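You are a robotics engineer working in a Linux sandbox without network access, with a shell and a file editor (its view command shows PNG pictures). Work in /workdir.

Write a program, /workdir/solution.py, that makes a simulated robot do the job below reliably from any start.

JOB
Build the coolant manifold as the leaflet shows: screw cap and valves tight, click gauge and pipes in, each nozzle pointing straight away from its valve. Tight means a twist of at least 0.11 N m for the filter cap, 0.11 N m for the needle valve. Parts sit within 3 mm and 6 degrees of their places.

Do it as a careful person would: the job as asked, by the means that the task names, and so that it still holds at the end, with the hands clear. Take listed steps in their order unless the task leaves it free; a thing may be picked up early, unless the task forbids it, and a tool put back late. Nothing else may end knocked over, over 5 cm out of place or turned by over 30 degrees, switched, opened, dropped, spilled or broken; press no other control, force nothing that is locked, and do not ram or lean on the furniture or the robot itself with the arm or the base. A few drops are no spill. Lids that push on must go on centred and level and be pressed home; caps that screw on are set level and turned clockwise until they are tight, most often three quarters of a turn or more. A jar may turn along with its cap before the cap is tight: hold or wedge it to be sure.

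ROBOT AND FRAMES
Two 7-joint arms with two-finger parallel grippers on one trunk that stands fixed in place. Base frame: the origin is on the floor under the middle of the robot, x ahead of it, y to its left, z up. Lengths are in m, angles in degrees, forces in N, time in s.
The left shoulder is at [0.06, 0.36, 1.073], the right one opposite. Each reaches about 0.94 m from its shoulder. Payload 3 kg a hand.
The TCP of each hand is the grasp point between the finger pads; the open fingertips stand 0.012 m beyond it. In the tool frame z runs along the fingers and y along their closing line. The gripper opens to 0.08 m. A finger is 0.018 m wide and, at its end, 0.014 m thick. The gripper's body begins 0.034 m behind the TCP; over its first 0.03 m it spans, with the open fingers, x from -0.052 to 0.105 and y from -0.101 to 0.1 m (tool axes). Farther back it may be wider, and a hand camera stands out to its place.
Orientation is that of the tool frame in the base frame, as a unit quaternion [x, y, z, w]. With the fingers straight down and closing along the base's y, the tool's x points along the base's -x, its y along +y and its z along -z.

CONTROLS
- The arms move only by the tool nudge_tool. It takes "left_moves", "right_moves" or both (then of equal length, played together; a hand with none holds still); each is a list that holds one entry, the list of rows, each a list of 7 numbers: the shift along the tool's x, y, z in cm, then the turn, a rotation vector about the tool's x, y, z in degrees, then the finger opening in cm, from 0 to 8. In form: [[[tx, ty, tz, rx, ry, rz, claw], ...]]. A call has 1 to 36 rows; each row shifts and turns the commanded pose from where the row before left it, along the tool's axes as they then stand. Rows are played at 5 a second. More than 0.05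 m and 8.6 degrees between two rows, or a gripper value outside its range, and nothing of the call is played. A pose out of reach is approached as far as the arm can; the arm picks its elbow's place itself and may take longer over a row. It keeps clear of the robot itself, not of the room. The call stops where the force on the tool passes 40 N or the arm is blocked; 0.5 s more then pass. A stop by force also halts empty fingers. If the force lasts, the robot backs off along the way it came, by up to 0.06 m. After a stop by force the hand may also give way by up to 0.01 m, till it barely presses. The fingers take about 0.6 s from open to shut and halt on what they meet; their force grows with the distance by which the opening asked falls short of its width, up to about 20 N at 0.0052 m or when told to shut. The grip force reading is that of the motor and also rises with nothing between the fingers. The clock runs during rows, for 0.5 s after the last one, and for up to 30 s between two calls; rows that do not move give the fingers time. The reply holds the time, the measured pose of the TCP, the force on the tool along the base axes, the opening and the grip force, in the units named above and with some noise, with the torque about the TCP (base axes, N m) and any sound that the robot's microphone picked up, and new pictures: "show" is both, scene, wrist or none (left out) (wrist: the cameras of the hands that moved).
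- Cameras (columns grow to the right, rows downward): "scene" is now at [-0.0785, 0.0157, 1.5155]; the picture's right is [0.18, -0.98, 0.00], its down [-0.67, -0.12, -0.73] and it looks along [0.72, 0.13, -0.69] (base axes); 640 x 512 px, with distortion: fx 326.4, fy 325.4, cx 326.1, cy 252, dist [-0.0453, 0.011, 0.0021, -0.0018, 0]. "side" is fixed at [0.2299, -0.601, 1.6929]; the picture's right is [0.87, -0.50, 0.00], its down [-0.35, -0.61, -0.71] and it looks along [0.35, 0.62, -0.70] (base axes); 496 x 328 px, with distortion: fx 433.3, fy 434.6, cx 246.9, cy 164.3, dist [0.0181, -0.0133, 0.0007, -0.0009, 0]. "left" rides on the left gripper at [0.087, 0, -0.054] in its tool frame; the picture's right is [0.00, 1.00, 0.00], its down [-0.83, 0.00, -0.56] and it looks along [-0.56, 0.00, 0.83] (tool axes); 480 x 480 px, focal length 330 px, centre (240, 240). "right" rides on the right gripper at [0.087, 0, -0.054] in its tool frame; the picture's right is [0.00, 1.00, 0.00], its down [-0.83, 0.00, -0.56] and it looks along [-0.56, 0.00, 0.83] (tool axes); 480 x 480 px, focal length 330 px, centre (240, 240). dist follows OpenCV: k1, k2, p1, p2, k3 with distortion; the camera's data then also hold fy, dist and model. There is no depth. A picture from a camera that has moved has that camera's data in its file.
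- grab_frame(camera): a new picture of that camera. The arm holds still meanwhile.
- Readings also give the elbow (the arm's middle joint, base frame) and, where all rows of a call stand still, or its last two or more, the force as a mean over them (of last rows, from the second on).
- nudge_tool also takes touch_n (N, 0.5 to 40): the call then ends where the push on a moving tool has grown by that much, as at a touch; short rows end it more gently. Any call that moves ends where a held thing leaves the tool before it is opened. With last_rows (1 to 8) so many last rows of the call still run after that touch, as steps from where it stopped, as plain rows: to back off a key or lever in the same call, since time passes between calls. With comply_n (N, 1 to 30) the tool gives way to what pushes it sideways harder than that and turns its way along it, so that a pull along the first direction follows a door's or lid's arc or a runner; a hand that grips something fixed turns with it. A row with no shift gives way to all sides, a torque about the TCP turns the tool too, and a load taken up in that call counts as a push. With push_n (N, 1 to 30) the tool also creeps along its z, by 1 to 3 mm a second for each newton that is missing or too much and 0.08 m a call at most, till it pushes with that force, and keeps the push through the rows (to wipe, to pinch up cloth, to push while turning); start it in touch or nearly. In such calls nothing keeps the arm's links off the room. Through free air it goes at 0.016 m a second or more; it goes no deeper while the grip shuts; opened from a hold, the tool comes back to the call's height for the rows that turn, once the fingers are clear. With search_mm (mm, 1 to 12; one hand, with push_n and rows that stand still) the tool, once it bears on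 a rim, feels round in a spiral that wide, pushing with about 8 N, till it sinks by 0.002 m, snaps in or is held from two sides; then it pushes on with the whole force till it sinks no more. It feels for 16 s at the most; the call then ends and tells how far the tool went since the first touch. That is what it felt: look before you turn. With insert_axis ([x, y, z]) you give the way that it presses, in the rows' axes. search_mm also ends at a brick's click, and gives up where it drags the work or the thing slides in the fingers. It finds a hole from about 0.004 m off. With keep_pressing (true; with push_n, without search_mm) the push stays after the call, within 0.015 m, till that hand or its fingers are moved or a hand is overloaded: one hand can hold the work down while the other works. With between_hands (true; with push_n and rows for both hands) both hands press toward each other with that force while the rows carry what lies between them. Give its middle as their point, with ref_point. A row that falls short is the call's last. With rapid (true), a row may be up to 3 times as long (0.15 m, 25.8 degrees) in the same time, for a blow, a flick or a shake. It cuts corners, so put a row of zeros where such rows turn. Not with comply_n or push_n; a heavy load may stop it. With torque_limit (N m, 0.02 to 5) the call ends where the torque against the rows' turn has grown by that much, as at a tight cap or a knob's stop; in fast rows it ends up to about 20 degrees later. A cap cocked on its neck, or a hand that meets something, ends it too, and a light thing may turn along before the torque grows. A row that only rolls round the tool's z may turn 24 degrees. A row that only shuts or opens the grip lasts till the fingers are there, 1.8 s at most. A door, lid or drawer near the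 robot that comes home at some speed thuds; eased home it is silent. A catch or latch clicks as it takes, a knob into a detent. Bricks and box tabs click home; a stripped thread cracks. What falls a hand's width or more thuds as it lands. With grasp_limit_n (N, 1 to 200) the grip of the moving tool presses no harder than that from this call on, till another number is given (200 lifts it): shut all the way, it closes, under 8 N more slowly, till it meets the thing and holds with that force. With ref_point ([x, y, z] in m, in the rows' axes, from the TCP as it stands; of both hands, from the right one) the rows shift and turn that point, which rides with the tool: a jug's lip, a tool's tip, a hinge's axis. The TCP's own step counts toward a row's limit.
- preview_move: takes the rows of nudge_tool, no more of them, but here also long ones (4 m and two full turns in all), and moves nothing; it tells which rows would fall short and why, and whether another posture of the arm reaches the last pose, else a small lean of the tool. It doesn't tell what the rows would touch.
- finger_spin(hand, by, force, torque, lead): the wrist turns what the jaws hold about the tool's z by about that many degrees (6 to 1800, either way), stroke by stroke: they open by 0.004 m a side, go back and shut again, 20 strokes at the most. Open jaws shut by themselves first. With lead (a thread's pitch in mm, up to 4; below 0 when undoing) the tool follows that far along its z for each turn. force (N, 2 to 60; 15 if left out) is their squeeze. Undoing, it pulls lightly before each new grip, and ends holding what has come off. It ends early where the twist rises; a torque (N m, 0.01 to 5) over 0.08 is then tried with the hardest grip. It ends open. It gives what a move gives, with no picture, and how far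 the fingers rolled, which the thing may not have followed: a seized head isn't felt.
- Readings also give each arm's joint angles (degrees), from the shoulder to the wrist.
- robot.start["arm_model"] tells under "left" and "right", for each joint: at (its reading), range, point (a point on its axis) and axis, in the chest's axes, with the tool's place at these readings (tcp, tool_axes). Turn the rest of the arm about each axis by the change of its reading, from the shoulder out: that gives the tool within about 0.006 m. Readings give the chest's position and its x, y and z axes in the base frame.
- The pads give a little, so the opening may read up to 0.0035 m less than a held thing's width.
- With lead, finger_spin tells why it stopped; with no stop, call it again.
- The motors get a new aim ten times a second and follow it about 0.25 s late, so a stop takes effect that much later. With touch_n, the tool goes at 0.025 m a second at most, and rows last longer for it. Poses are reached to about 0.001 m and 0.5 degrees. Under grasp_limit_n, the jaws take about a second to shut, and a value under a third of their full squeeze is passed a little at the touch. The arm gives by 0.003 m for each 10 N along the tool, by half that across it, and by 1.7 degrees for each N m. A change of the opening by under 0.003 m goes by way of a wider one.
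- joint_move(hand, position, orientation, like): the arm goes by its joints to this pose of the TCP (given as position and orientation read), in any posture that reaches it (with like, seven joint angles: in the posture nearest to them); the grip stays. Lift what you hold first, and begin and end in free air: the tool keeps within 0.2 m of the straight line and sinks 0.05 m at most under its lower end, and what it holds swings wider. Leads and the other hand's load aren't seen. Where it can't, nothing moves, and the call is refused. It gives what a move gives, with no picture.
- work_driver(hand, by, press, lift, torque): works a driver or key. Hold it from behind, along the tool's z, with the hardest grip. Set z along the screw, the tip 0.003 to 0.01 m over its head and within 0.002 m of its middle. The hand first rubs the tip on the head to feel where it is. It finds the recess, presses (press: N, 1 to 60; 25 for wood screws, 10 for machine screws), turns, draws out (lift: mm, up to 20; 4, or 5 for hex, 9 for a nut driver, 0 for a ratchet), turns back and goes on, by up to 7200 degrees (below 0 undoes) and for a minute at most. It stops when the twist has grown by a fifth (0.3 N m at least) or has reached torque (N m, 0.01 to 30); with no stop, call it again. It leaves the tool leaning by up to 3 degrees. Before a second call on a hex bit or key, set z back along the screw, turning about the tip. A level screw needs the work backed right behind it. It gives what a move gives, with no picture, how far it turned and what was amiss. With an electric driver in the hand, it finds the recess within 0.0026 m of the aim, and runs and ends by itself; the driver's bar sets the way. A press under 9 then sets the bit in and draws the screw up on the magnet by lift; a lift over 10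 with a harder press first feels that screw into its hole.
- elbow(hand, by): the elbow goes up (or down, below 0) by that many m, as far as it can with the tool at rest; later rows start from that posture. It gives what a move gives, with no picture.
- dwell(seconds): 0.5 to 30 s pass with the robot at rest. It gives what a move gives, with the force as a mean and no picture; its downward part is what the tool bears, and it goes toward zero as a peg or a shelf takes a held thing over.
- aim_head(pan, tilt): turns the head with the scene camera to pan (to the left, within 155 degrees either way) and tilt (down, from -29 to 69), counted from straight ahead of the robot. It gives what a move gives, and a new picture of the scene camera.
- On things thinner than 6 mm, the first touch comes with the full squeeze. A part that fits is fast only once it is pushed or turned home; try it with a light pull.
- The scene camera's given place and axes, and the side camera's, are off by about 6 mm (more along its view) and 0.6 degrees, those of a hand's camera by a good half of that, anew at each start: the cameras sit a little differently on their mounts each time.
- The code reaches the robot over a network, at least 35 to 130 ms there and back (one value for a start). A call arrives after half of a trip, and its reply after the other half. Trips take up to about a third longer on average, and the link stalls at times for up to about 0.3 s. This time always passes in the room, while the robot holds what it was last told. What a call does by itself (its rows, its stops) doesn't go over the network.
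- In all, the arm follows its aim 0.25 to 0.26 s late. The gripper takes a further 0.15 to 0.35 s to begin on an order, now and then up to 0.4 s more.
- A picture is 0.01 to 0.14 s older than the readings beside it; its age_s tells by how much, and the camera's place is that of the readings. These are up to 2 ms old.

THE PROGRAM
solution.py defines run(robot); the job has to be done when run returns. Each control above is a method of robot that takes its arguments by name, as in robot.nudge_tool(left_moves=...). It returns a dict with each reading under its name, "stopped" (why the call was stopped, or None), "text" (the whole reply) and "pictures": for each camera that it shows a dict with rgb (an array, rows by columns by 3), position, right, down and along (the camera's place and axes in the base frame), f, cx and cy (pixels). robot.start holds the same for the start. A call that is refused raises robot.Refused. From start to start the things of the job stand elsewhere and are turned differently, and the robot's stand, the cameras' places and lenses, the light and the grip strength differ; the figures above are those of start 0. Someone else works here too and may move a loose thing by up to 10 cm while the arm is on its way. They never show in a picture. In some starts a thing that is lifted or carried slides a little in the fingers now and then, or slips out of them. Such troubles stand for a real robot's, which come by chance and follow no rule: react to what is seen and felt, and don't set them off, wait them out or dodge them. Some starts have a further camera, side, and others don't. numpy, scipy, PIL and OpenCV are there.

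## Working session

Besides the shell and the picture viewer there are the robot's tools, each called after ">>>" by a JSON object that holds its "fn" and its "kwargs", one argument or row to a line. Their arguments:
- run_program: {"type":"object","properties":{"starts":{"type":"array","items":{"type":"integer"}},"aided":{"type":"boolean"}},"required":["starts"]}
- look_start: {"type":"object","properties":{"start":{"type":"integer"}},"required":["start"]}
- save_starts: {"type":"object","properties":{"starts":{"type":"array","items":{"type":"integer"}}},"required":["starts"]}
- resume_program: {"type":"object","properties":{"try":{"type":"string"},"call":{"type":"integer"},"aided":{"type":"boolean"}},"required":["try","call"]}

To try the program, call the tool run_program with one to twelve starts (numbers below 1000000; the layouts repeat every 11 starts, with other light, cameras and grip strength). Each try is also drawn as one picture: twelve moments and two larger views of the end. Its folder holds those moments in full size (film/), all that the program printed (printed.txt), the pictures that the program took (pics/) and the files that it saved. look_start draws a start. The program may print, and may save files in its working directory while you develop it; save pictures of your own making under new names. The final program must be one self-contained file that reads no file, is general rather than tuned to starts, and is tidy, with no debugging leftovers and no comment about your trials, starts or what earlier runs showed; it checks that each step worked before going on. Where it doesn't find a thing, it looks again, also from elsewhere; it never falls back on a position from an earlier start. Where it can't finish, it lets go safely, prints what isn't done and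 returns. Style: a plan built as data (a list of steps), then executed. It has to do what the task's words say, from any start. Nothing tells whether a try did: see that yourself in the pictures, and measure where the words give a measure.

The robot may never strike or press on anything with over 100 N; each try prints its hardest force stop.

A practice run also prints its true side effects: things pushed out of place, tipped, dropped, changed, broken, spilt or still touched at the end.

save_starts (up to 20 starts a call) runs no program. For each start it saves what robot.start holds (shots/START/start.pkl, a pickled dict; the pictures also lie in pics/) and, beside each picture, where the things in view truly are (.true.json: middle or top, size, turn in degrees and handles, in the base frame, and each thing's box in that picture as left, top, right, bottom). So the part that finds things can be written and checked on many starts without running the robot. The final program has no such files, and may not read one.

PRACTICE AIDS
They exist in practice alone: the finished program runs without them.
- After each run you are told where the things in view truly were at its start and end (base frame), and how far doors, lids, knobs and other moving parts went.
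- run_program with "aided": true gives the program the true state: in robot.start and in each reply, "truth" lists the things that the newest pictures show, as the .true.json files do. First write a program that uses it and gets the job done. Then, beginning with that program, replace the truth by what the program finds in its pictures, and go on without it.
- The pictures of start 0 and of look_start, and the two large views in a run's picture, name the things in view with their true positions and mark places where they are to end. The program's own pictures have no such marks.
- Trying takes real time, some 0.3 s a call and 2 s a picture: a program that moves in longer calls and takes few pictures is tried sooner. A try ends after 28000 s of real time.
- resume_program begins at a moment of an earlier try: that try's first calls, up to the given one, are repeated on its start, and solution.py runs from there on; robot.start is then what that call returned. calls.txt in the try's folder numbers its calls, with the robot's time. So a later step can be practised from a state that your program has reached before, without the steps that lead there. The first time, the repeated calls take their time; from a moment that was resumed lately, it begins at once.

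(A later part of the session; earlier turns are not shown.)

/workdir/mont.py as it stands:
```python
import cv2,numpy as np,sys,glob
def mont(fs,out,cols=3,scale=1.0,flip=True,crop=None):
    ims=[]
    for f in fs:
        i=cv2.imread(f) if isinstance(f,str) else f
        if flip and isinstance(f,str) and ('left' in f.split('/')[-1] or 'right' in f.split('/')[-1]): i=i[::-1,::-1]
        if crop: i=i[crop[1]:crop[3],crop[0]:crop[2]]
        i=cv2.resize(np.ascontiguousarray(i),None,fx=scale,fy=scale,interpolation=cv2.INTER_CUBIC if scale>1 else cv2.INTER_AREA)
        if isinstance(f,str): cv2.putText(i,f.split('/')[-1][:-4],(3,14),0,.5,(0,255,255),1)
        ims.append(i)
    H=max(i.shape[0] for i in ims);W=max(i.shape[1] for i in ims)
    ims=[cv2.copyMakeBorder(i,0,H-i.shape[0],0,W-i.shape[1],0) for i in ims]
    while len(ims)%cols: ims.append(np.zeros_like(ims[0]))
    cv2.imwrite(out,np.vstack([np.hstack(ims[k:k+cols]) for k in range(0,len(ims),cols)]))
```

```bash
cd /workdir; ls; ls src; wc -l src/* final_solution.py sol.py solution.py; ls /tmp/sol_old.py /tmp/src_025 /tmp/src_pre_tidy; ls runs | tail -20; cat final.py; cat build.sh
```

```text
__pycache__
ba.py
build.sh
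dev.py
ed.py
ev.py
final.py
final_solution.py
geo.py
hook.py
lg.sh
lg2.sh
lib.py
mont.py
near.py
pics
pp.sh
runs
shots
sol.py
solution.py
src
start0
stat.sh
t10.py
t11.py
t12.py
t6.py
t7.py
t8.py
t9.py
00_head.py
05_debug.py
10_arm.py
15_shapes.py
20_view.py
25_plan.py
30_bench.py
40_scout.py
50_build.py
   124 src/00_head.py
    24 src/05_debug.py
   199 src/10_arm.py
   184 src/15_shapes.py
   417 src/20_view.py
    36 src/25_plan.py
   661 src/30_bench.py
   294 src/40_scout.py
   526 src/50_build.py
  2398 final_solution.py
  2465 sol.py
  2372 solution.py
  9700 total
/tmp/sol_old.py

/tmp/src_025:
00_head.py
05_debug.py
10_arm.py
15_shapes.py
20_view.py
25_plan.py
30_bench.py
40_scout.py
50_build.py

/tmp/src_pre_tidy:
00_head.py
05_debug.py
10_arm.py
15_shapes.py
20_view.py
25_plan.py
30_bench.py
40_scout.py
50_build.py
022_start96
022_start97
022_start98
022_start99
023_start95
024_start33
024_start82
024_start95
025_start104
025_start105
025_start106
025_start107
025_start108
025_start109
025_start110
025_start111
025_start112
025_start113
025_start114
025_start115
"""src/*.py without the debug calls -> final_solution.py"""
import ast,glob,re,sys
text=''.join(open(f).read() for f in sorted(glob.glob('src/*.py')) if 'debug' not in f)
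lines=text.split('\n'); drop=set()
for n in ast.walk(ast.parse(text)):
    if isinstance(n,ast.Expr) and isinstance(n.value,ast.Call) and getattr(n.value.func,'id','') in('log','dump','snap'):
        drop|=set(range(n.lineno-1,n.end_lineno))
text='\n'.join(l.rstrip() for i,l in enumerate(lines) if i not in drop)
text=re.sub(r'\n{4,}','\n\n\n',text).rstrip()+'\n'
open('final_solution.py','w').write(text)
tree=ast.parse(text)
assert not re.search(r'(?<![.\w])(log|dump|snap)\(',text)
loads={n.id for n in ast.walk(tree) if isinstance(n,ast.Name) and isinstance(n.ctx,ast.Load)}|{n.attr for n in ast.walk(tree) if isinstance(n,ast.Attribute) and isinstance(n.ctx,ast.Load)}
for n in ast.walk(tree):
    if isinstance(n,(ast.FunctionDef,ast.ClassDef)) and n.name not in loads and not n.name.startswith('__') and n.name!='run': print('unused def',n.name)
    if isinstance(n,ast.Attribute) and isinstance(n.ctx,ast.Store) and n.attr not in loads: print('unused attr',n.attr)
    if isinstance(n,ast.FunctionDef):
        L={m.id for m in ast.walk(n) if isinstance(m,ast.Name) and isinstance(m.ctx,ast.Load)}
        S={m.id for m in ast.walk(n) if isinstance(m,ast.Name) and isinstance(m.ctx,ast.Store)}|{a.arg for a in n.args.args}
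        for s in S-L-{'_','self'}: print('unused local',n.name,s)
for n in tree.body:
    if isinstance(n,ast.Assign):
        for m in ast.walk(n.targets[0]):
            if isinstance(m,ast.Name) and m.id not in loads: print('unused global',m.id)
long=[l for l in text.split('\n') if len(l)>120]
print(len(text.split('\n')),'lines;',len(long),'over 120')
if len(sys.argv)>1: print('\n'.join(long))
cat src/*.py > sol.py
```

```bash
cd /workdir; cat dev.py; cat src/05_debug*
```

```text
"""offline helpers"""
import sys,glob,json,time; sys.path.insert(0,'/workdir')
from geo import load
import sol
from sol import *
from mont import mont
class FArm:
    def __init__(s,side): s.side=side; s.mount=CAMERA_MOUNT.copy(); s.width=OPEN
def mk(f,arm=None,gap=None):
    p=load(f)
    if arm: arm.tool=View(p).given@inverse(CAMERA_MOUNT); arm.tool=arm.tool@pose(getattr(arm,'off',np.zeros(3)))
    v=View(p,arm); v.rgb=p['rgb']; v.name=f.split('/')[-1][:-4]
    if gap is not None: v.gap=gap
    return v
def truth(layout):
    things={}
    for f in glob.glob(f'/workdir/shots/{layout%11}/pics/*.true.json'):
        for t in json.load(open(f))['things']: things[(t['name'],tuple(t['centre']))]=t
    return list(things.values())
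def draw(view,items,scale=2,crop=True,reach=1):
    im=cv2.resize(np.ascontiguousarray(view.rgb[:,:,::-1]),None,fx=scale,fy=scale,interpolation=cv2.INTER_CUBIC); A=[]
    im=np.clip((im/255.)**.75*255,0,255).astype(np.uint8)
    for shape,frame in items:
        P,px,n,c=match_edges(shape,frame,view,reach*MM); q=view.project(carry(frame,P)); A.append(q)
        for a,b,w in zip(q,px,c):
            ok=w*np.exp(-(np.linalg.norm(a-b)/1.2)**2)>.5
            cv2.circle(im,tuple(np.int32((a+.5)*scale*4-2)),4,(0,255,0) if ok else (255,0,255),-1,cv2.LINE_AA,2)
    A=np.vstack(A)
    if crop and len(A):
        lo=np.maximum(A.min(0)-12,0)*scale; hi=(A.max(0)+12)*scale; im=im[int(lo[1]):int(hi[1]),int(lo[0]):int(hi[0])]
    return np.ascontiguousarray(im[::-1,::-1])
import pickle
class FakeRobot:
    def __init__(s,layout): s.start=pickle.load(open(f'/workdir/shots/{layout}/start.pkl','rb'))
def fake_bench(layout):
    rb=FakeRobot(layout); arms=[Arm(rb,k) for k in('left','right')]
    T,leaf=find_table(mk(f'/workdir/runs/008_start{layout+11}/pics/011_scene.png'))
    b=Bench(arms,T,leaf); TR=truth(layout); feet=[]
    for x in TR:
        c=np.array(x['centre']); F=pose([*c[:2],.74],turn(UP,x['yaw']))
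        if 'block' in x['name']: b.block.frame=F@pose([.0155,0,0])
        elif x['name']=='valve holder': b.holders.append(Thing(VALVE_HOLDER,F))
        elif 'holder' not in x['name']:
            p=[p for p in b.parts if p.kind.name==x['name'] and p.frame is None][0]
            if p.kind.bent: p.frame=F@pose([0,0,.006],turn(UP,-90))@pose([-.0235,0,0]); feet.append(p.frame[:3,3])
            elif x['tilt']>20:
                r=[r for r,k in p.kind.rests if abs(angle_between(r[:3,2],UP)-x['tilt'])<6][0]; az={3:-15,10:60}[layout] if c[1]>.4 else 200
                p.frame=pose([*c[:2],0],turn(UP,az+90))@shifted(r,-carry(r,p.kind.box.mean(0))*[1,1,0])
            else: p.frame=F
    feet=np.array(feet); d=feet[feet[:,1].argmax()]-feet[feet[:,1].argmin()]
    b.holders.append(Thing(PIPE_HOLDER,pose([*feet.mean(0)[:2],.74],turn(UP,heading(d)))))
    if len(b.holders)<2: b.holders.append(Thing(VALVE_HOLDER,pose([.765,-.245,.74],turn(UP,45))))
    return b
def plot(b,extra=[]):
    im=np.zeros((300,420,3),np.uint8); I=inverse(b.table)
    def dot(P,c):
        for x,y,_ in carry(I,P): cv2.circle(im,(int(210-y*333),int(130-x*333)),0,c,-1)
    dot(b.obstacles(),(200,200,200)); dot(carry(b.table,np.array([(x,y,0) for x in(-.35,.35) for y in np.arange(-.6,.6,.01)])),(0,100,0))
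    for P,c in extra: dot(P,c)
    return im
def dumps(run):
    out=[]
    with open(f'{run}/dump.pkl','rb') as f:
        while True:
            try: out.append(pickle.load(f))
            except EOFError: break
    views=[]
    for f in sorted(glob.glob(f'{run}/pics/*_left.png')+glob.glob(f'{run}/pics/*_right.png')):
        j=json.load(open(f[:-4]+'.json')); views.append((f,np.array(j['position'])))
    for d in out:
        c=d.get("given",d["tool"]@CAMERA_MOUNT)[:3,3]
        f=min(views,key=lambda v:np.linalg.norm(v[1]-c))[0] if 'n' not in d else views[d['n']+2][0]
        a=FArm(d['side']); a.mount=d['mount']; a.width=d['gap']; j=load(f); a.off=(inverse(View(j).given@inverse(CAMERA_MOUNT))@d['tool'])[:3,3]; d['file']=f; d['arm']=a
    return out
def dview(d): return mk(d['file'],d['arm'])
KINDS={k.name:k for k in (VALVE,GAUGE,STRAINER,CAP,SHORT,MIDDLE,TALL)}
_M={}
def mounts(run):
    if run not in _M:
        _M[run]={}
        with open(f'/workdir/runs/{run}/dump.pkl','rb') as f:
            while True:
                try: d=pickle.load(f); _M[run][d['side']]=d['mount']
                except EOFError: break
    return _M[run]
def vw(run,*ns,gap=None):
    out=[]
    for n in ns:
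        f=[f for f in glob.glob(f'/workdir/runs/{run}/pics/{n:03d}_*.png')][0]; side=f[:-4].split('_')[-1]
        a=FArm(side); a.mount=mounts(run).get(side,CAMERA_MOUNT); out.append(mk(f,a,gap))
    return out
def nums(run,a,b): return sorted(int(f.split('/')[-1].split('_')[0]) for f in glob.glob(f'/workdir/runs/{run}/pics/*_[lr]*.png') if a<=int(f.split('/')[-1].split('_')[0])<=b)
def fs(F): return "[%.0f %.0f %.0f az%.0f t%.0f]"%(*(F[:3,3]*1000),heading(F[:3,2]),angle_between(F[:3,2],UP))
def rebuild(layout,block,done,holder=None):
    """bench with the first `done` steps mounted; block=(x,y,yaw) in mm"""
    b=fake_bench(layout); b.unknown=.045; B=Builder.__new__(Builder); B.bench=b; B.tries=0
    b.block.frame=pose([block[0]*MM,block[1]*MM,.74],turn(UP,block[2]))
    for q in b.parts[6:]: q.sunk=.02
    for q,st in list(zip(b.parts,PLAN))[:done]: q.step=st; B.seat_part(q,st.home)
    return B,b
def lying(kind,x,y,z,yaw,t,side):
    r=[r for r,_ in kind.rests][side]; return pose([x*MM,y*MM,0],turn(UP,yaw))@r
def snaps(run):
    out=[]
    with open(f'/workdir/runs/{run}/snap.pkl','rb') as f:
        while True:
            try: out.append(pickle.load(f))
            except EOFError: return out
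def restore(run,t,tag=None):
    """builder, bench, part, views, patch of the last snapshot at or before log time t"""
    d=[d for d in snaps(run) if d['t']<=t and tag in (None,d['tag'])][-1]; L=int(run.split('start')[1])%11
    rb=FakeRobot(L); B=Builder.__new__(Builder); B.arms=[Arm(rb,k) for k in('left','right')]; B.tries=d['tries']; B.busy=None
    for a,(_,tool,j,m,missed,ok) in zip(B.arms,d['arms']): a.tool,a.joints,a.mount,a.missed=tool,j,m,missed
    b=B.bench=Bench([a for a,x in zip(B.arms,d['arms']) if x[5]],d['table'],d['leaflet']-.01*UP); b.unknown=.045; b.block.frame=d['block']
    b.holders=[Thing({'pipe holder':PIPE_HOLDER,'valve holder':VALVE_HOLDER}[h[0]],h[1]) for h in d['holders']]
    for p,(n,F,sunk,st,fast) in zip(b.parts,d['parts']):
        p.frame,p.sunk,p.fast=F,sunk,fast
        if st: st=Step(*st)._replace(part=p.kind); p.step=next((s for s in PLAN if s==st),st)
    p=b.parts[d['part']]; h=d['held']; B.held=h and Held(B.arms[h[0]=='right'],p,*h[1:]); V=[]
    fs_=glob.glob(f'/workdir/runs/{run}/pics/*_[lr]*.json'); pos=np.array([json.load(open(f))['position'] for f in fs_]) if d['views'] else 0
    for side,given,tool,gap in d['views']:
        e=np.linalg.norm(pos-given[:3,3],axis=1); a=FArm(side); a.mount=B.arms[side=='right'].mount
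        f=sorted((fs_[i] for i in np.flatnonzero(e<e.min()+1e-6)),key=lambda f:int(f.split('/')[-1].split('_')[0]))[0]; v=mk(f[:-5]+'.png',a,gap); v.tool=tool; V.append(v)
    return B,b,p,V,d['patch'] and Patch(d['patch'][0],np.array(d['patch'][1][:2])*1.25*MM)
import pickle as _pickle, time as _time
_T0 = _time.time()
def log(*items):
    out = []
    for i in items:
        if isinstance(i, np.ndarray) and i.shape == (4, 4):
            out.append("[%.1f %.1f %.1f y%.1f t%.1f]" % (*(i[:3, 3] * 1000), heading(i[:3, 0]), angle_between(i[:3, 2], UP)))
        elif isinstance(i, (float, np.floating)): out.append("%.3g" % i)
        elif isinstance(i, np.ndarray): out.append(str(i.round(4).tolist()))
        else: out.append(" ".join(str(i).split()))
    with open("log.txt", "a") as f: f.write("%4d %s\n" % (_time.time() - _T0, " ".join(out)))
def dump(tag, arm, part, frame, view):
    with open("dump.pkl", "ab") as f:
        _pickle.dump(dict(tag=tag, side=arm.side, kind=part.kind.name, frame=frame, tool=view.tool, given=view.given, mount=arm.mount, gap=view.gap, sunk=part.sunk), f)


def snap(tag, B, part, views=(), patch=None):
    b = B.bench; h = B.held
    th = lambda t: (t.kind.name, t.frame, t.sunk, t.step and tuple(t.step._replace(part=None)), t.fast)
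    with open("snap.pkl", "ab") as f:
        _pickle.dump(dict(tag=tag, t=int(_time.time() - _T0), part=b.parts.index(part), table=b.table, leaflet=b.leaflet[b.leaflet[:, 2] < 0.751], block=b.block.frame, holders=[th(t) for t in b.holders],
                          parts=[th(t) for t in b.parts], arms=[(a.side, a.tool, a.joints, a.mount, a.missed, a in b.arms) for a in B.arms], tries=B.tries,
                          held=h and (h.arm.side, h.frame, h.width, h.sure), views=[(v.arm.side, v.given, v.tool, v.gap) for v in views],
                          patch=patch and (patch.frame, patch.places.shape)), f)
```

```bash
cd /workdir; cat src/50_build.py | head -280
```

```text
# ---------------------------------------------------------------- building

# The spots at which a foot is tried for its hole, in mm along the pads and across them.
HOPS = [(0, 0), (0.7, 0), (-0.7, 0), (2, 0), (-2, 0), (0.6, 1.2), (-0.6, -1.2), (3.4, 0), (-3.4, 0),
        (-1, 1.2), (1, -1.2), (5, 0), (-5, 0), (2.6, 1.3), (-2.6, -1.3), (-2.6, 1.3), (2.6, -1.3)]


class Builder(Scout):
    """Does the steps of the plan."""

    def __init__(self, robot):
        super().__init__(robot)
        self.served = []
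        self.tries = 0

    # ---- the hand's small moves

    def feel(self, arm, goal, force, step=2.5 * MM):
        """Goes straight to a pose unless it touches something; tells whether it did."""
        stopped = arm.play(arm.rows([goal], step) + arm.still(1), touch_n=force)
        log("feel", str(stopped)[:20], arm.force)
        if stopped and "as much as was asked" not in stopped:
            raise Setback("the %s arm stopped: %s" % (arm.side, stopped))
        return bool(stopped)

    def press(self, arm, force, rows, **options):
        arm.play(rows, push_n=force, insert_axis=(-UP @ arm.tool[:3, :3]).tolist(), **options)
        log("press", arm.reply["stopped"], arm.force, arm.heard)

    def close_on(self, arm, tool, width, slack=2.5 * MM, thin=False):
        """Comes down to a pose with the fingers open and shuts them on something of a known width.

        For a thin thing that lies flat, the fingertips go on down until they graze what it lies on.
        """
        arm.settle(raised(tool, arm.tool[2, 3]), 1.2 * MM)
        arm.missed.append(tool)
        if not self.feel(arm, shifted(tool, 1.5 * MM * UP), 5, 4 * MM):
            arm.settle(tool)
            if thin:
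                self.feel(arm, shifted(tool, -3.5 * MM * UP), 2, 0.7 * MM)
                log("graze", (arm.tool - tool)[2, 3] / MM)
        elif arm.tool[2, 3] > tool[2, 3] + 2.5 * MM:
            raise Setback("the fingers met something on their way down")
        if abs(arm.grip(0) - width) > slack:
            raise Setback("the fingers closed to %.1f mm instead of %.1f" % (arm.width / MM, width / MM))
        arm.missed.pop()

    def square_up(self, arm, tool):
        """Shuts the pads a second time, as a pipe that was taken askew is still a little askew after the first."""
        arm.grip(arm.width + 4 * MM)
        arm.settle(tool)
        arm.grip(0)

    def let_go(self, arm, play=3.5 * MM, rise=HOVER):
        self.held = None
        arm.grip(arm.width + 2 * play)
        for goal in self.bench.way_out(arm, rise):
            with falling_short():
                arm.move(goal, step=0.012)

    # ---- the block

    def grip_block(self, grasp):
        arm, block = grasp.arm, self.bench.block
        on_block = inverse(block.frame) @ grasp.tool
        arm.opening = OPEN
        self.go(arm, shifted(grasp.tool, 0.06 * UP))
        if not self.see_block([arm.look()]):
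            raise Setback("the block is not where it was")
        self.close_on(arm, block.frame @ on_block, grasp.width, 3 * MM if grasp.sure else 9 * MM)
        self.held = Held(arm, block, inverse(arm.tool) @ block.frame, grasp.width)

    def release_block(self):
        arm = self.held.arm
        if lowest((arm.tool @ self.held.frame)[None], BLOCK.box)[0] > 1 * MM:
            self.feel(arm, shifted(arm.tool, (TABLE_Z - 4 * MM - (arm.tool @ self.held.frame)[2, 3]) * UP), 7, 1.5 * MM)
        frame = arm.tool @ self.held.frame
        self.bench.set_block(pose(frame[:3, 3] * [1, 1, 0] + TABLE_Z * UP, turn(UP, heading(frame[:3, 0]))))
        self.let_go(arm, 0.01, 0.06)

    def place_block(self, steps, clear_of=None):
        """Sees to it that the block lies where the hands can work on it, and if need be well clear of a part."""
        bench = self.bench
        goals = bench.block_goals(steps, clear_of)
        carry_plan = None if goals and goals[0][0] is bench.block.frame else bench.plan_carry(goals, clear_of)
        staying = [served for frame, served, _ in goals if frame is bench.block.frame]
        if carry_plan:
            grasp, goal, served = carry_plan
            arm = grasp.arm
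            log("carry", grasp.cost, goal, grasp.tool, served)
            self.grip_block(grasp)
            arm.move(shifted(arm.tool, BLOCK_LIFT * UP), step=3 * MM)
            log("lifted", arm.force, arm.reply[arm.side + "_ft_torque"])
            self.travel(arm, shifted(goal, BLOCK_LIFT * UP), [*bench.mounted(), clear_of])
            self.release_block()
            self.served = steps[:served]
            self.find_block()
        elif staying:
            self.served = steps[:staying[0]]
        else:
            pull = bench.plan_pull()
            if not pull:
                raise Setback("there is no way to bring the block within reach")
            grasp, goal = pull
            log("pull", grasp.cost, goal, grasp.tool)
            self.grip_block(grasp)
            grasp.arm.move(shifted(grasp.arm.tool, goal[:3, 3] - grasp.tool[:3, 3]), step=6 * MM)
            self.release_block()
            self.find_block()

    # ---- the parts

    def choose_grasp(self, part, step):
        """A grasp that goes straight to the seat if there is one, else one that gets the part nearer to it."""
        bench = self.bench
        direct = [grasp for grasp in bench.grasps(part) if grasp.sure or step.facing is None]
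        plan = bench.transfer(part, direct, bench.seat_frames(step))
        if part.step:
            plan = plan or bench.part_turn(part, direct, step)
        elif not plan or plan[0] > 9:
            grasps = bench.grasps(part, spare=True)
            other = bench.transfer(part, grasps, bench.seat_frames(step, True))
            plan = other if other and (not plan or other[0] + 4 < plan[0]) else plan
            for frames in () if plan else bench.standing_frames(part, step):
                plan = plan or bench.transfer(part, grasps, frames)
            if not plan:
                bringers = [arm for arm in bench.arms if bench.raising_arms(part, step, arm)]
                return min((grasp for grasp in grasps if grasp.arm in bringers), default=None,
                           key=lambda grasp: grasp.cost + 4 * abs(grasp.frame[2, 2]) * (not part.kind.bent))
        return plan and plan[1]

    def take(self, part, step):
        """Measures a part from two sides and picks it up."""
        snap("take", self, part)
        grasp = self.choose_grasp(part, step)
        if not grasp:
            return self.make_room(part, step)
        arm, kind, planned, tool = grasp.arm, part.kind, part.frame, grasp.tool
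        grip = carry(inverse(planned), carry(tool, 4 * MM * UP))
        if len(self.sightings[arm]) < 2:
            self.calibrate(arm, 0.17)
        views = self.look_at(part.middle, 0.24 if kind.bent else 0.19, 1 if part.upright else 2, arm,
                             unlike=(tool @ CAMERA_MOUNT)[:3, 2])
        for hovering in (False, True):
            if hovering:
                arm.opening = grasp.opening
                self.go(arm, shifted(tool, HOVER * UP))
                views.append(arm.look())
            if views and not self.see_part(part, views):
                return self.find_part(part)
            if kind.bent or not grasp.sure:
                spin = part.frame[:3, :3] @ planned[:3, :3].T
            else:
                spin = swing(planned[:3, 2], part.frame[:3, 2])
            tool = pose(carry(part.frame, grip) - 4 * MM * spin @ grasp.tool[:3, 2], spin @ grasp.tool[:3, :3])
            tool = self.bench.above_floor(tool[None], grasp.opening, carry(part.frame, grip))[0]
            if np.linalg.norm(tool[:3, 3] - grasp.tool[:3, 3]) > 8 * MM or np.abs(spin - np.eye(3)).max() > 0.26:
                return None
        log("grasp", grasp.cost, arm.side, lean_of(tool), grasp.sure, grasp.width)
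        slack = 2.5 * MM if abs(grasp.frame[1, 2]) < 0.5 or kind.bent else 8 * MM
        self.close_on(arm, tool, grasp.width, slack, kind.bent and not grasp.sure)
        if kind.bent and grasp.sure:
            self.square_up(arm, tool)
        view, shape = arm.look(), kind.shape.above(part.sunk)
        squared = (grasp.tool @ grasp.frame @ inverse(planned))[:3, :3]
        if grasp.sure:
            in_hand = between_pads(inverse(view.tool) @ part.frame, kind)
        else:
            in_hand = inverse(view.tool) @ pivoted(part.frame, carry(part.frame, grip), squared)
            in_hand = shifted(in_hand, -LEFT * carry(in_hand, grip))
        axes = pad_axes(view.tool)
        nozzle_shows = kind.bent and in_hand[0, 0] > 0.3
        frame, quality = fit_shape(shape, view.tool @ in_hand, [view], [0.6, 0.2, 0.1, 0, 0.2, 2 * nozzle_shows],
                                   (2, 1, 0.7), axes, grip)
        if kind.bent and not grasp.sure:
            frame, quality = fit_hold(shape, frame, view)
        if kind is CAP:
            frame = right_way_round(kind, frame, [view])
        log("closed", quality, arm.width, arm.reply[arm.side + "_grip_force"], ((frame - view.tool @ in_hand)[:3, 3] @ axes / MM).round(1), angle_between(frame[:3, 0], (view.tool @ in_hand)[:3, 0]))
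        dump("closed", arm, part, in_hand, view)
        if part.step and self.feel(arm, shifted(arm.tool, 5 * MM * UP), 3, 1 * MM):
            part.fast = True
            return self.let_go(arm)
        self.held, self.tries = Held(arm, part, inverse(view.tool) @ frame, arm.width, grasp.sure, shape, quality), 0
        rise = part.sunk + 15 * MM
        part.step, part.sunk = None, 0.0
        return arm.move(shifted(arm.tool, rise * UP), step=6 * MM)

    def make_room(self, part, step):
        """For a part that can't be taken: shoves it into the open, or moves the block, and looks again."""
        hemmed_in = not part.upright and not self.bench.grasps(part, spare=True)
        plan = hemmed_in and self.bench.plan_shove(part)
        if plan:
            self.shove(part, *plan)
        else:
            self.place_block(PLAN[PLAN.index(step):], None if part.step else part)
        if not part.step:
            self.find_part(part)
        raise Setback("there was no way to take the %s" % part.kind.name)

    def shove(self, part, arm, tool, opening, shift):
        """Sets the fingers down round or behind a part and slides it gently over the table."""
        log("drag", arm.side, tool, opening, shift)
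        arm.opening = opening
        self.go(arm, shifted(tool, HOVER * UP))
        arm.settle(shifted(tool, HOVER * UP), 1.2 * MM)
        arm.missed.append(tool)
        if not self.feel(arm, shifted(tool, 1.5 * MM * UP), 3, 4 * MM):
            arm.settle(tool)
            arm.grip(0)
            self.feel(arm, shifted(tool, shift), 4, 4 * MM)
            part.frame = shifted(part.frame, arm.tool[:3, 3] - tool[:3, 3] - (0.0 if opening else 0.014) * unit(shift))
        self.let_go(arm, 6 * MM if opening else 0.0)

    def tool_for(self, frame):
        return frame @ inverse(self.held.frame)

    def put(self, step):
        """Brings the held part to its seat, or, where that can't be done, to a better place on the table."""
        bench, held = self.bench, self.held
        snap("put", self, held.thing)
        ways = [False] * ((held.sure or step.facing is None) and self.tries < 3) + [True] * (self.tries < 4)
        for any_facing in ways:
            frames = bench.seat_frames(step, any_facing)
            cost = bench.put_costs(held.arm, held.thing, held.frame, held.width, frames)
            cost += 0.3 * angle_between((frames @ inverse(held.frame))[:, :3, 0], held.arm.tool[:3, 0]) / 180
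            if held.sure and step.facing is not None:
                cost += bench.misturn(frames, step) / 15
            if np.isfinite(cost.min()):
                facing = heading((inverse(bench.block.frame) @ frames[cost.argmin()])[:3, 0])
                for_good = step.facing is None or not any_facing
                return self.insert(step if for_good else stopover(step), facing, for_good)
        self.set_down(step)
        return self.find_part(held.thing)

    def set_down(self, step):
        """Stands the held part on a bare place, or lays it there."""
        arm, part, in_hand, width = self.held[:4]
        for frames in self.bench.standing_frames(part, step, arm):
            cost = self.bench.put_costs(arm, part, in_hand, width, frames)
            if np.isfinite(cost.min()):
                frame = frames[cost.argmin()]
                break
        else:
            frame = self.bench.lying_frame(self.held, step)
        if frame is None:
            raise Setback("there is no place to put the %s" % part.kind.name)
        log("set down", frame)
        self.go(arm, self.tool_for(shifted(frame, SLIDE * UP)))
        self.see_held(arm.look())
        if not self.feel(arm, self.tool_for(shifted(frame, 6 * MM * UP)), 3):
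            self.feel(arm, self.tool_for(shifted(frame, -5 * MM * UP)), 1.5, 0.7 * MM)
        part.frame = shifted(frame, -2 * MM * UP)
        self.let_go(arm, 6 * MM)

    def foot(self):
        """The height of the held part's foot above the table, in mm."""
        return ((self.held.arm.tool @ self.held.frame)[2, 3] - TABLE_Z) / MM

    def lifted_to(self, height):
        return shifted(self.held.arm.tool, (height - self.foot()) * MM * UP)

    def insert(self, step, facing, for_good):
        """Lets the held part down into its hole and, if it is held right for that, makes it fast."""
        bench = self.bench
        arm, part = self.held[:2]
        top = 54 if step.part is CAP else step.rim
        clear = top + SLIDE / MM

        def above(height):
            return self.tool_for(bench.block.frame @ seat(step, height, facing))

        self.go(arm, above(clear))
        view, planned = arm.look(), above(0)
        self.see_held(view)
        self.tries += 1
        if not self.see_block([view], 0.28) and self.tries == 1:
            return self.find_block()
        if np.linalg.norm((above(0) - planned)[:2, 3]) > 10 * MM:
            return None
```

```bash
cd /workdir; cat src/50_build.py | tail -n +281; cat src/25_plan.py
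```

```text
        arm.heard = ""
        if step.fastening == "click":
            shift = self.find_mouth(above, step, self.see_foot(view))
            if shift is not None and for_good:
                self.click(shifted(above(step.rest - 7), shift), step)
            elif shift is not None:
                self.feel(arm, shifted(above(step.home), shift), 3, 1.5 * MM)
        else:
            self.approach(above(top + 6))
            self.let_down(above(step.rest - 7), step)
        log("in", self.foot(), arm.heard)
        depth, slack = (step.rest, 4) if for_good else (step.home, 6)
        if "snap" not in arm.heard and not -5 < self.foot() - depth < slack:
            arm.move(self.lifted_to(clear), step=5 * MM)
            raise Setback("the %s doesn't go into its hole" % part.kind.name)
        part.step, part.fast = step, step.fastening == "drop" or "snap" in arm.heard
        self.seat_part(part, step.home if part.fast and for_good else step.rest, facing)
        if step.fastening == "screw" and lean_of(arm.tool) < 3 and carry(self.held.frame, part.kind.grip)[2] < 8 * MM:
            self.held = None
            return self.spin(arm, part)
        return self.let_go(arm)

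    def approach(self, goal):
        """Comes down to a pose just above a hole."""
        arm = self.held.arm
        if self.feel(arm, goal, 6, 4 * MM):
            arm.move(shifted(arm.tool, 15 * MM * UP), step=5 * MM)
            arm.missed.append(goal)
            raise Setback("the hand met something on its way to the hole")
        arm.settle(goal, 0.4 * MM)

    def let_down(self, goal, step):
        """Lowers a round part until it bears, and feels for the hole if that is too early."""
        arm = self.held.arm
        if self.feel(arm, goal, 3, 1.5 * MM):
            log("down", self.foot())
            if step.rest + 1.5 < self.foot() < step.rim - 1.5:
                self.press(arm, 7, arm.still(15))
            if self.foot() > step.rest + 1.8:
                self.press(arm, 8, arm.still(10), search_mm=4)
                log("searched", self.foot(), arm.reply["text"].split("first touch")[-1][:30])

    def find_mouth(self, above, step, aim):
        """Dips the held part's foot at spots round its aim until it sinks in; returns the shift to go on with, or None.

        A pipe would swing between the pads if its foot were dragged over the block, so it is lifted for each new spot.
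        Even so a miss shifts it a little, so it is measured anew, with the touch telling how far down it hangs.
        """
        arm, height = self.held.arm, step.rim + 6
        axes = pad_axes(arm.tool)[:, :2]
        self.approach(shifted(above(height), aim))
        for hop in HOPS:
            shift = aim + axes @ hop * MM
            arm.settle(shifted(above(height), shift), 0.4 * MM)
            dipped = shifted(above(max(step.rim - 8, step.home + 3)), shift)
            touched = self.feel(arm, dipped, 7 if self.held.sure else 4, 1 * MM)
            log("hop", hop, self.foot(), ((arm.tool - above(self.foot()))[:3, 3] @ axes / MM).round(1), (shift @ axes / MM).round(1))
            if not touched or self.foot() < step.rim - 4:
                return axes[:, 1] * (shift @ axes[:, 1]) if step.part.bent else shift
            if self.held.sure and self.foot() < step.rim + 3:
                frame = shifted(arm.tool @ self.held.frame, 0.7 * (step.rim - 1 - self.foot()) * MM * UP)
                self.held = self.held._replace(frame=inverse(arm.tool) @ frame)
            height = self.foot() + 3
            arm.move(self.lifted_to(height))
            if not self.held.sure:
                self.see_held(arm.look())
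            elif step.part.bent:
                aim = self.see_foot(arm.look())
        return None

    def click(self, goal, step):
        """Pushes the held part home. A pipe that jams half way may hang aslant, so it is tried at other slants."""
        arm, upright = self.held.arm, goal @ self.held.frame
        for slant in (0, 4, -4, 8, -8) if step.part.bent else (0,):
            spin = turn(goal[:3, 1], slant)
            slanted = pose(upright[:3, 3], spin @ upright[:3, :3]) @ inverse(self.held.frame)
            if slant:
                arm.move(self.lifted_to(step.rim - 5), step=2 * MM)
                arm.move(shifted(slanted, (self.foot() - step.rest + 7) * MM * UP), twist=1.0)
            if self.feel(arm, slanted, 3, 1.5 * MM) and self.foot() > step.rest + 1.5:
                self.press(arm, 7, arm.still(15))
            log("down", self.foot(), slant)
            if "snap" in arm.heard or self.foot() < step.rest + 4:
                break
        for force in (10, 16):
            if "snap" not in arm.heard and -5 < self.foot() - step.rest < 4:
                self.press(arm, force, arm.still(10))

    def seat_part(self, part, height, facing=None):
        part.frame = self.bench.block.frame @ seat(part.step, height, facing)
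        part.sunk = max(0.0, (38 if part.kind is STRAINER else 30) - height) * MM

    def screw(self, part):
        """Takes a part that sits on its thread with the hand upright, and screws it tight."""
        bench, kind = self.bench, part.kind
        tools = pose(carry(part.frame, kind.grip) + 4 * MM * UP, hand_axes(np.arange(0, 360, 15.0)))
        opening = kind.width + 12 * MM
        costs = np.array([bench.rate(arm, tools, opening, bench.obstacles(part), HOVER) + 0.5 * (arm is not self.busy)
                          for arm in bench.arms])
        if not np.isfinite(costs.min()):
            self.served = []
            raise Setback("the %s is out of reach for screwing" % kind.name)
        side, index = np.unravel_index(costs.argmin(), costs.shape)
        arm, on_block = bench.arms[side], inverse(bench.block.frame) @ tools[index]
        arm.opening = opening
        self.go(arm, shifted(tools[index], HOVER * UP))
        if not self.see_block([arm.look()]):
            return self.find_block()
        self.close_on(arm, bench.block.frame @ on_block, kind.width)
        return self.spin(arm, part)

    def spin(self, arm, part):
        step = part.step
        for _ in range(3):
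            reply = arm.note(self.robot.finger_spin(hand=arm.side, by=1800, force=15, torque=TWIST, lead=step.lead))
            log("spin", reply["stopped"], reply.get("fingers rolled"), reply.get("strokes"), arm.tool[:3, 3], arm.width, arm.heard)
            if reply["stopped"]:
                break
        arm.opening = arm.width
        part.fast = "torque asked for" in str(reply["stopped"])
        self.seat_part(part, step.home if part.fast else step.rest)
        self.let_go(arm, 2 * MM)

    def check(self, part):
        """Looks whether a part sits at its place, and notes how it does sit."""
        bench, step = self.bench, part.step
        views = self.look_at(part.middle, 0.21, 1, self.busy, off_plumb=40.0)
        if not self.see_block(views, without=part):
            self.find_block()
            views = self.look_at(part.middle, 0.21, 1, off_plumb=40.0)
            self.see_block(views, without=part)
        if part.kind is STRAINER:
            return None if strainer_shows(part.frame, views) else self.find_part(part)
        freedom = [0.3, 0.3, 4, 0, 0, 10 * part.kind.bent]
        frame, quality = fit_shape(part.kind.shape.above(part.sunk), part.frame, views, freedom, (5, 3, 2, 1, 1))
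        if part.kind.bent and quality < 0.5:
            turned = fit_standing(part.kind, part.sunk, part.frame, views, np.arange(-60, 61, 4.0), freedom)
            frame, quality = turned if turned[1] > quality else (frame, quality)
        log("check", quality, frame, part.frame)
        dump("check", self.busy, part, part.frame, views[0])
        if quality <= 0.28:
            return self.find_part(part)
        frame = frame if quality > GOOD_FIT else part.frame
        part.frame = read_dial(frame, views) if part.kind is GAUGE else frame
        off = inverse(bench.block.frame @ seat(step, step.home)) @ part.frame
        log("off", off[2, 3], heading(off[:3, 0]))
        part.fast &= bool(off[2, 3] < 2.5 * MM)
        if part.fast and part.kind.bent and step in PLAN and abs(heading(off[:3, 0])) > 6:
            print("Not right: the %s has clicked in %.0f degrees askew" % (part.kind.name, abs(heading(off[:3, 0]))))
        return None

    def part_for(self, step):
        bench = self.bench
        if self.held:
            return self.held.thing
        own = [part for part in bench.mounted() if part.step.title == step.title]
        loose = [part for part in bench.parts if part.kind is step.part and not part.step]
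        hole = carry(bench.block.frame, seat(step, 0)[:3, 3])
        loose.sort(key=lambda part: np.inf if part.frame is None else np.linalg.norm(part.middle - hole))
        return (own or loose)[0]

    def advance(self, step):
        """Does the next thing that a step needs; tells whether the step is done."""
        part = self.part_for(step)
        if self.held:
            self.put(step)
        elif part.frame is None:
            self.find_part(part)
        elif step not in self.served:
            self.place_block(PLAN[PLAN.index(step):])
        elif part.step and step.fastening == "screw":
            self.screw(part)
        elif not (part.step is step and part.fast):
            self.take(part, step)
        if part.step and not self.held:
            self.check(part)
        return part.step is step and part.fast

    def recover(self):
        """After a setback: notes what is still in the hand, frees the hand if it is empty, and finds the block."""
        arm = self.busy
        if not arm:
            return
        held = self.held
        arm.grip(0 if held else arm.opening)
        if held and held.thing is self.bench.block:
            self.release_block()
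        elif not held or arm.width < held.width - 4 * MM:
            self.let_go(arm, 5 * MM if not held else 0.0)
            if held:
                self.find_fallen(held.thing, arm.tool @ held.frame)
        self.find_block()

    def find_fallen(self, part, frame):
        """Looks for a part that has left the fingers. Over the neck, the strainer may have fallen into its place."""
        step, part.frame = PLAN[0], frame
        if part.kind is not step.part or np.linalg.norm((self.bench.block.frame @ seat(step, 0) - frame)[:2, 3]) > 0.03:
            return self.find_part(part)
        part.step, part.fast = step, True
        self.seat_part(part, step.home)
        return self.check(part)

    def persist(self, work):
        """Repeats a piece of work until it is done, recovering from a few setbacks; tells whether it got done."""
        setbacks, upset = 0, False
        for _ in range(60):
            try:
                if upset:
                    self.recover()
                upset = False
                if work():
                    return True
            except (Setback, self.robot.Refused) as trouble:
                print("  setback: %s" % str(trouble).split(";")[0][:110])
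                log("SETBACK", trouble)
                setbacks, upset = setbacks + 1, True
                if setbacks > 9:
                    break
        return False

    def withdraw(self):
        """Puts down whatever is still held, and takes the hand away."""
        arm = self.busy
        for action in (lambda: self.held.thing is self.bench.block and self.release_block(),
                       lambda: self.set_down(PLAN[0]),
                       lambda: self.feel(arm, shifted(arm.tool, (TABLE_Z - arm.tool[2, 3]) * UP), 3)):
            with contextlib.suppress(Setback, self.robot.Refused):
                if self.held:
                    action()
        with contextlib.suppress(Setback, self.robot.Refused):
            if self.held:
                self.let_go(arm)
            if arm:
                self.park(arm)


def run(robot):
    builder = Builder(robot)
    to_do = list(PLAN)
    if builder.persist(builder.survey):
        while to_do and builder.persist(lambda: builder.advance(to_do[0])):
            log("Done: " + to_do[0].title)
            del to_do[0]
    builder.withdraw()
    if to_do:
        print("Not done: " + "; ".join(step.title for step in to_do))
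# ---------------------------------------------------------------- the leaflet's steps

# hole: its place on the block. rim: the height above the table at which a part that is off centre catches.
# rest, home: the height of the part's foot when it is let down and when it is fast (all in mm).
# facing: where the part's x has to point on the block. lead: the thread's pitch in mm.
Step = namedtuple("Step", "title part hole rim rest home fastening facing lead")

PLAN = [
    Step("put the strainer into the neck", STRAINER, (-90, 0), 38, 6, 6, "drop", None, None),
    Step("screw the filter cap on", CAP, (-90, 0), 38, 35, 30.2, "screw", None, 1.5),
    Step("screw the first valve in", VALVE, (3, 18), 30, 24, 20, "screw", None, 1.0),
    Step("screw the second valve in", VALVE, (50, 18), 30, 24, 20, "screw", None, 1.0),
    Step("screw the third valve in", VALVE, (97, 18), 30, 24, 20, "screw", None, 1.0),
    Step("click the gauge in", GAUGE, (-40, 0), 30, 19, 18, "click", 0, None),
    Step("click the short pipe in", SHORT, (3, -18), 30, 11, 10, "click", -90, None),
    Step("click the middle pipe in", MIDDLE, (50, -18), 30, 11, 10, "click", -90, None),
    Step("click the tall pipe in", TALL, (97, -18), 30, 11, 10, "click", -90, None),
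]
TWIST = 0.14  # N m


def stopover(step):
    """Where a part that is not held right is let go, short of its click, to be taken anew.

    For a pipe that is the last hole, which has most room round it.
    """
    if step.part.bent:
        return step._replace(hole=PLAN[-1].hole, home=step.rest + 6)
    return step._replace(home=step.rest + 2)


def seat(step, height, facing=None):
    """The part's frame on the block."""
    return pose(np.array([*step.hole, height]) * MM, turn(UP, (step.facing or 0.0) if facing is None else facing))
```

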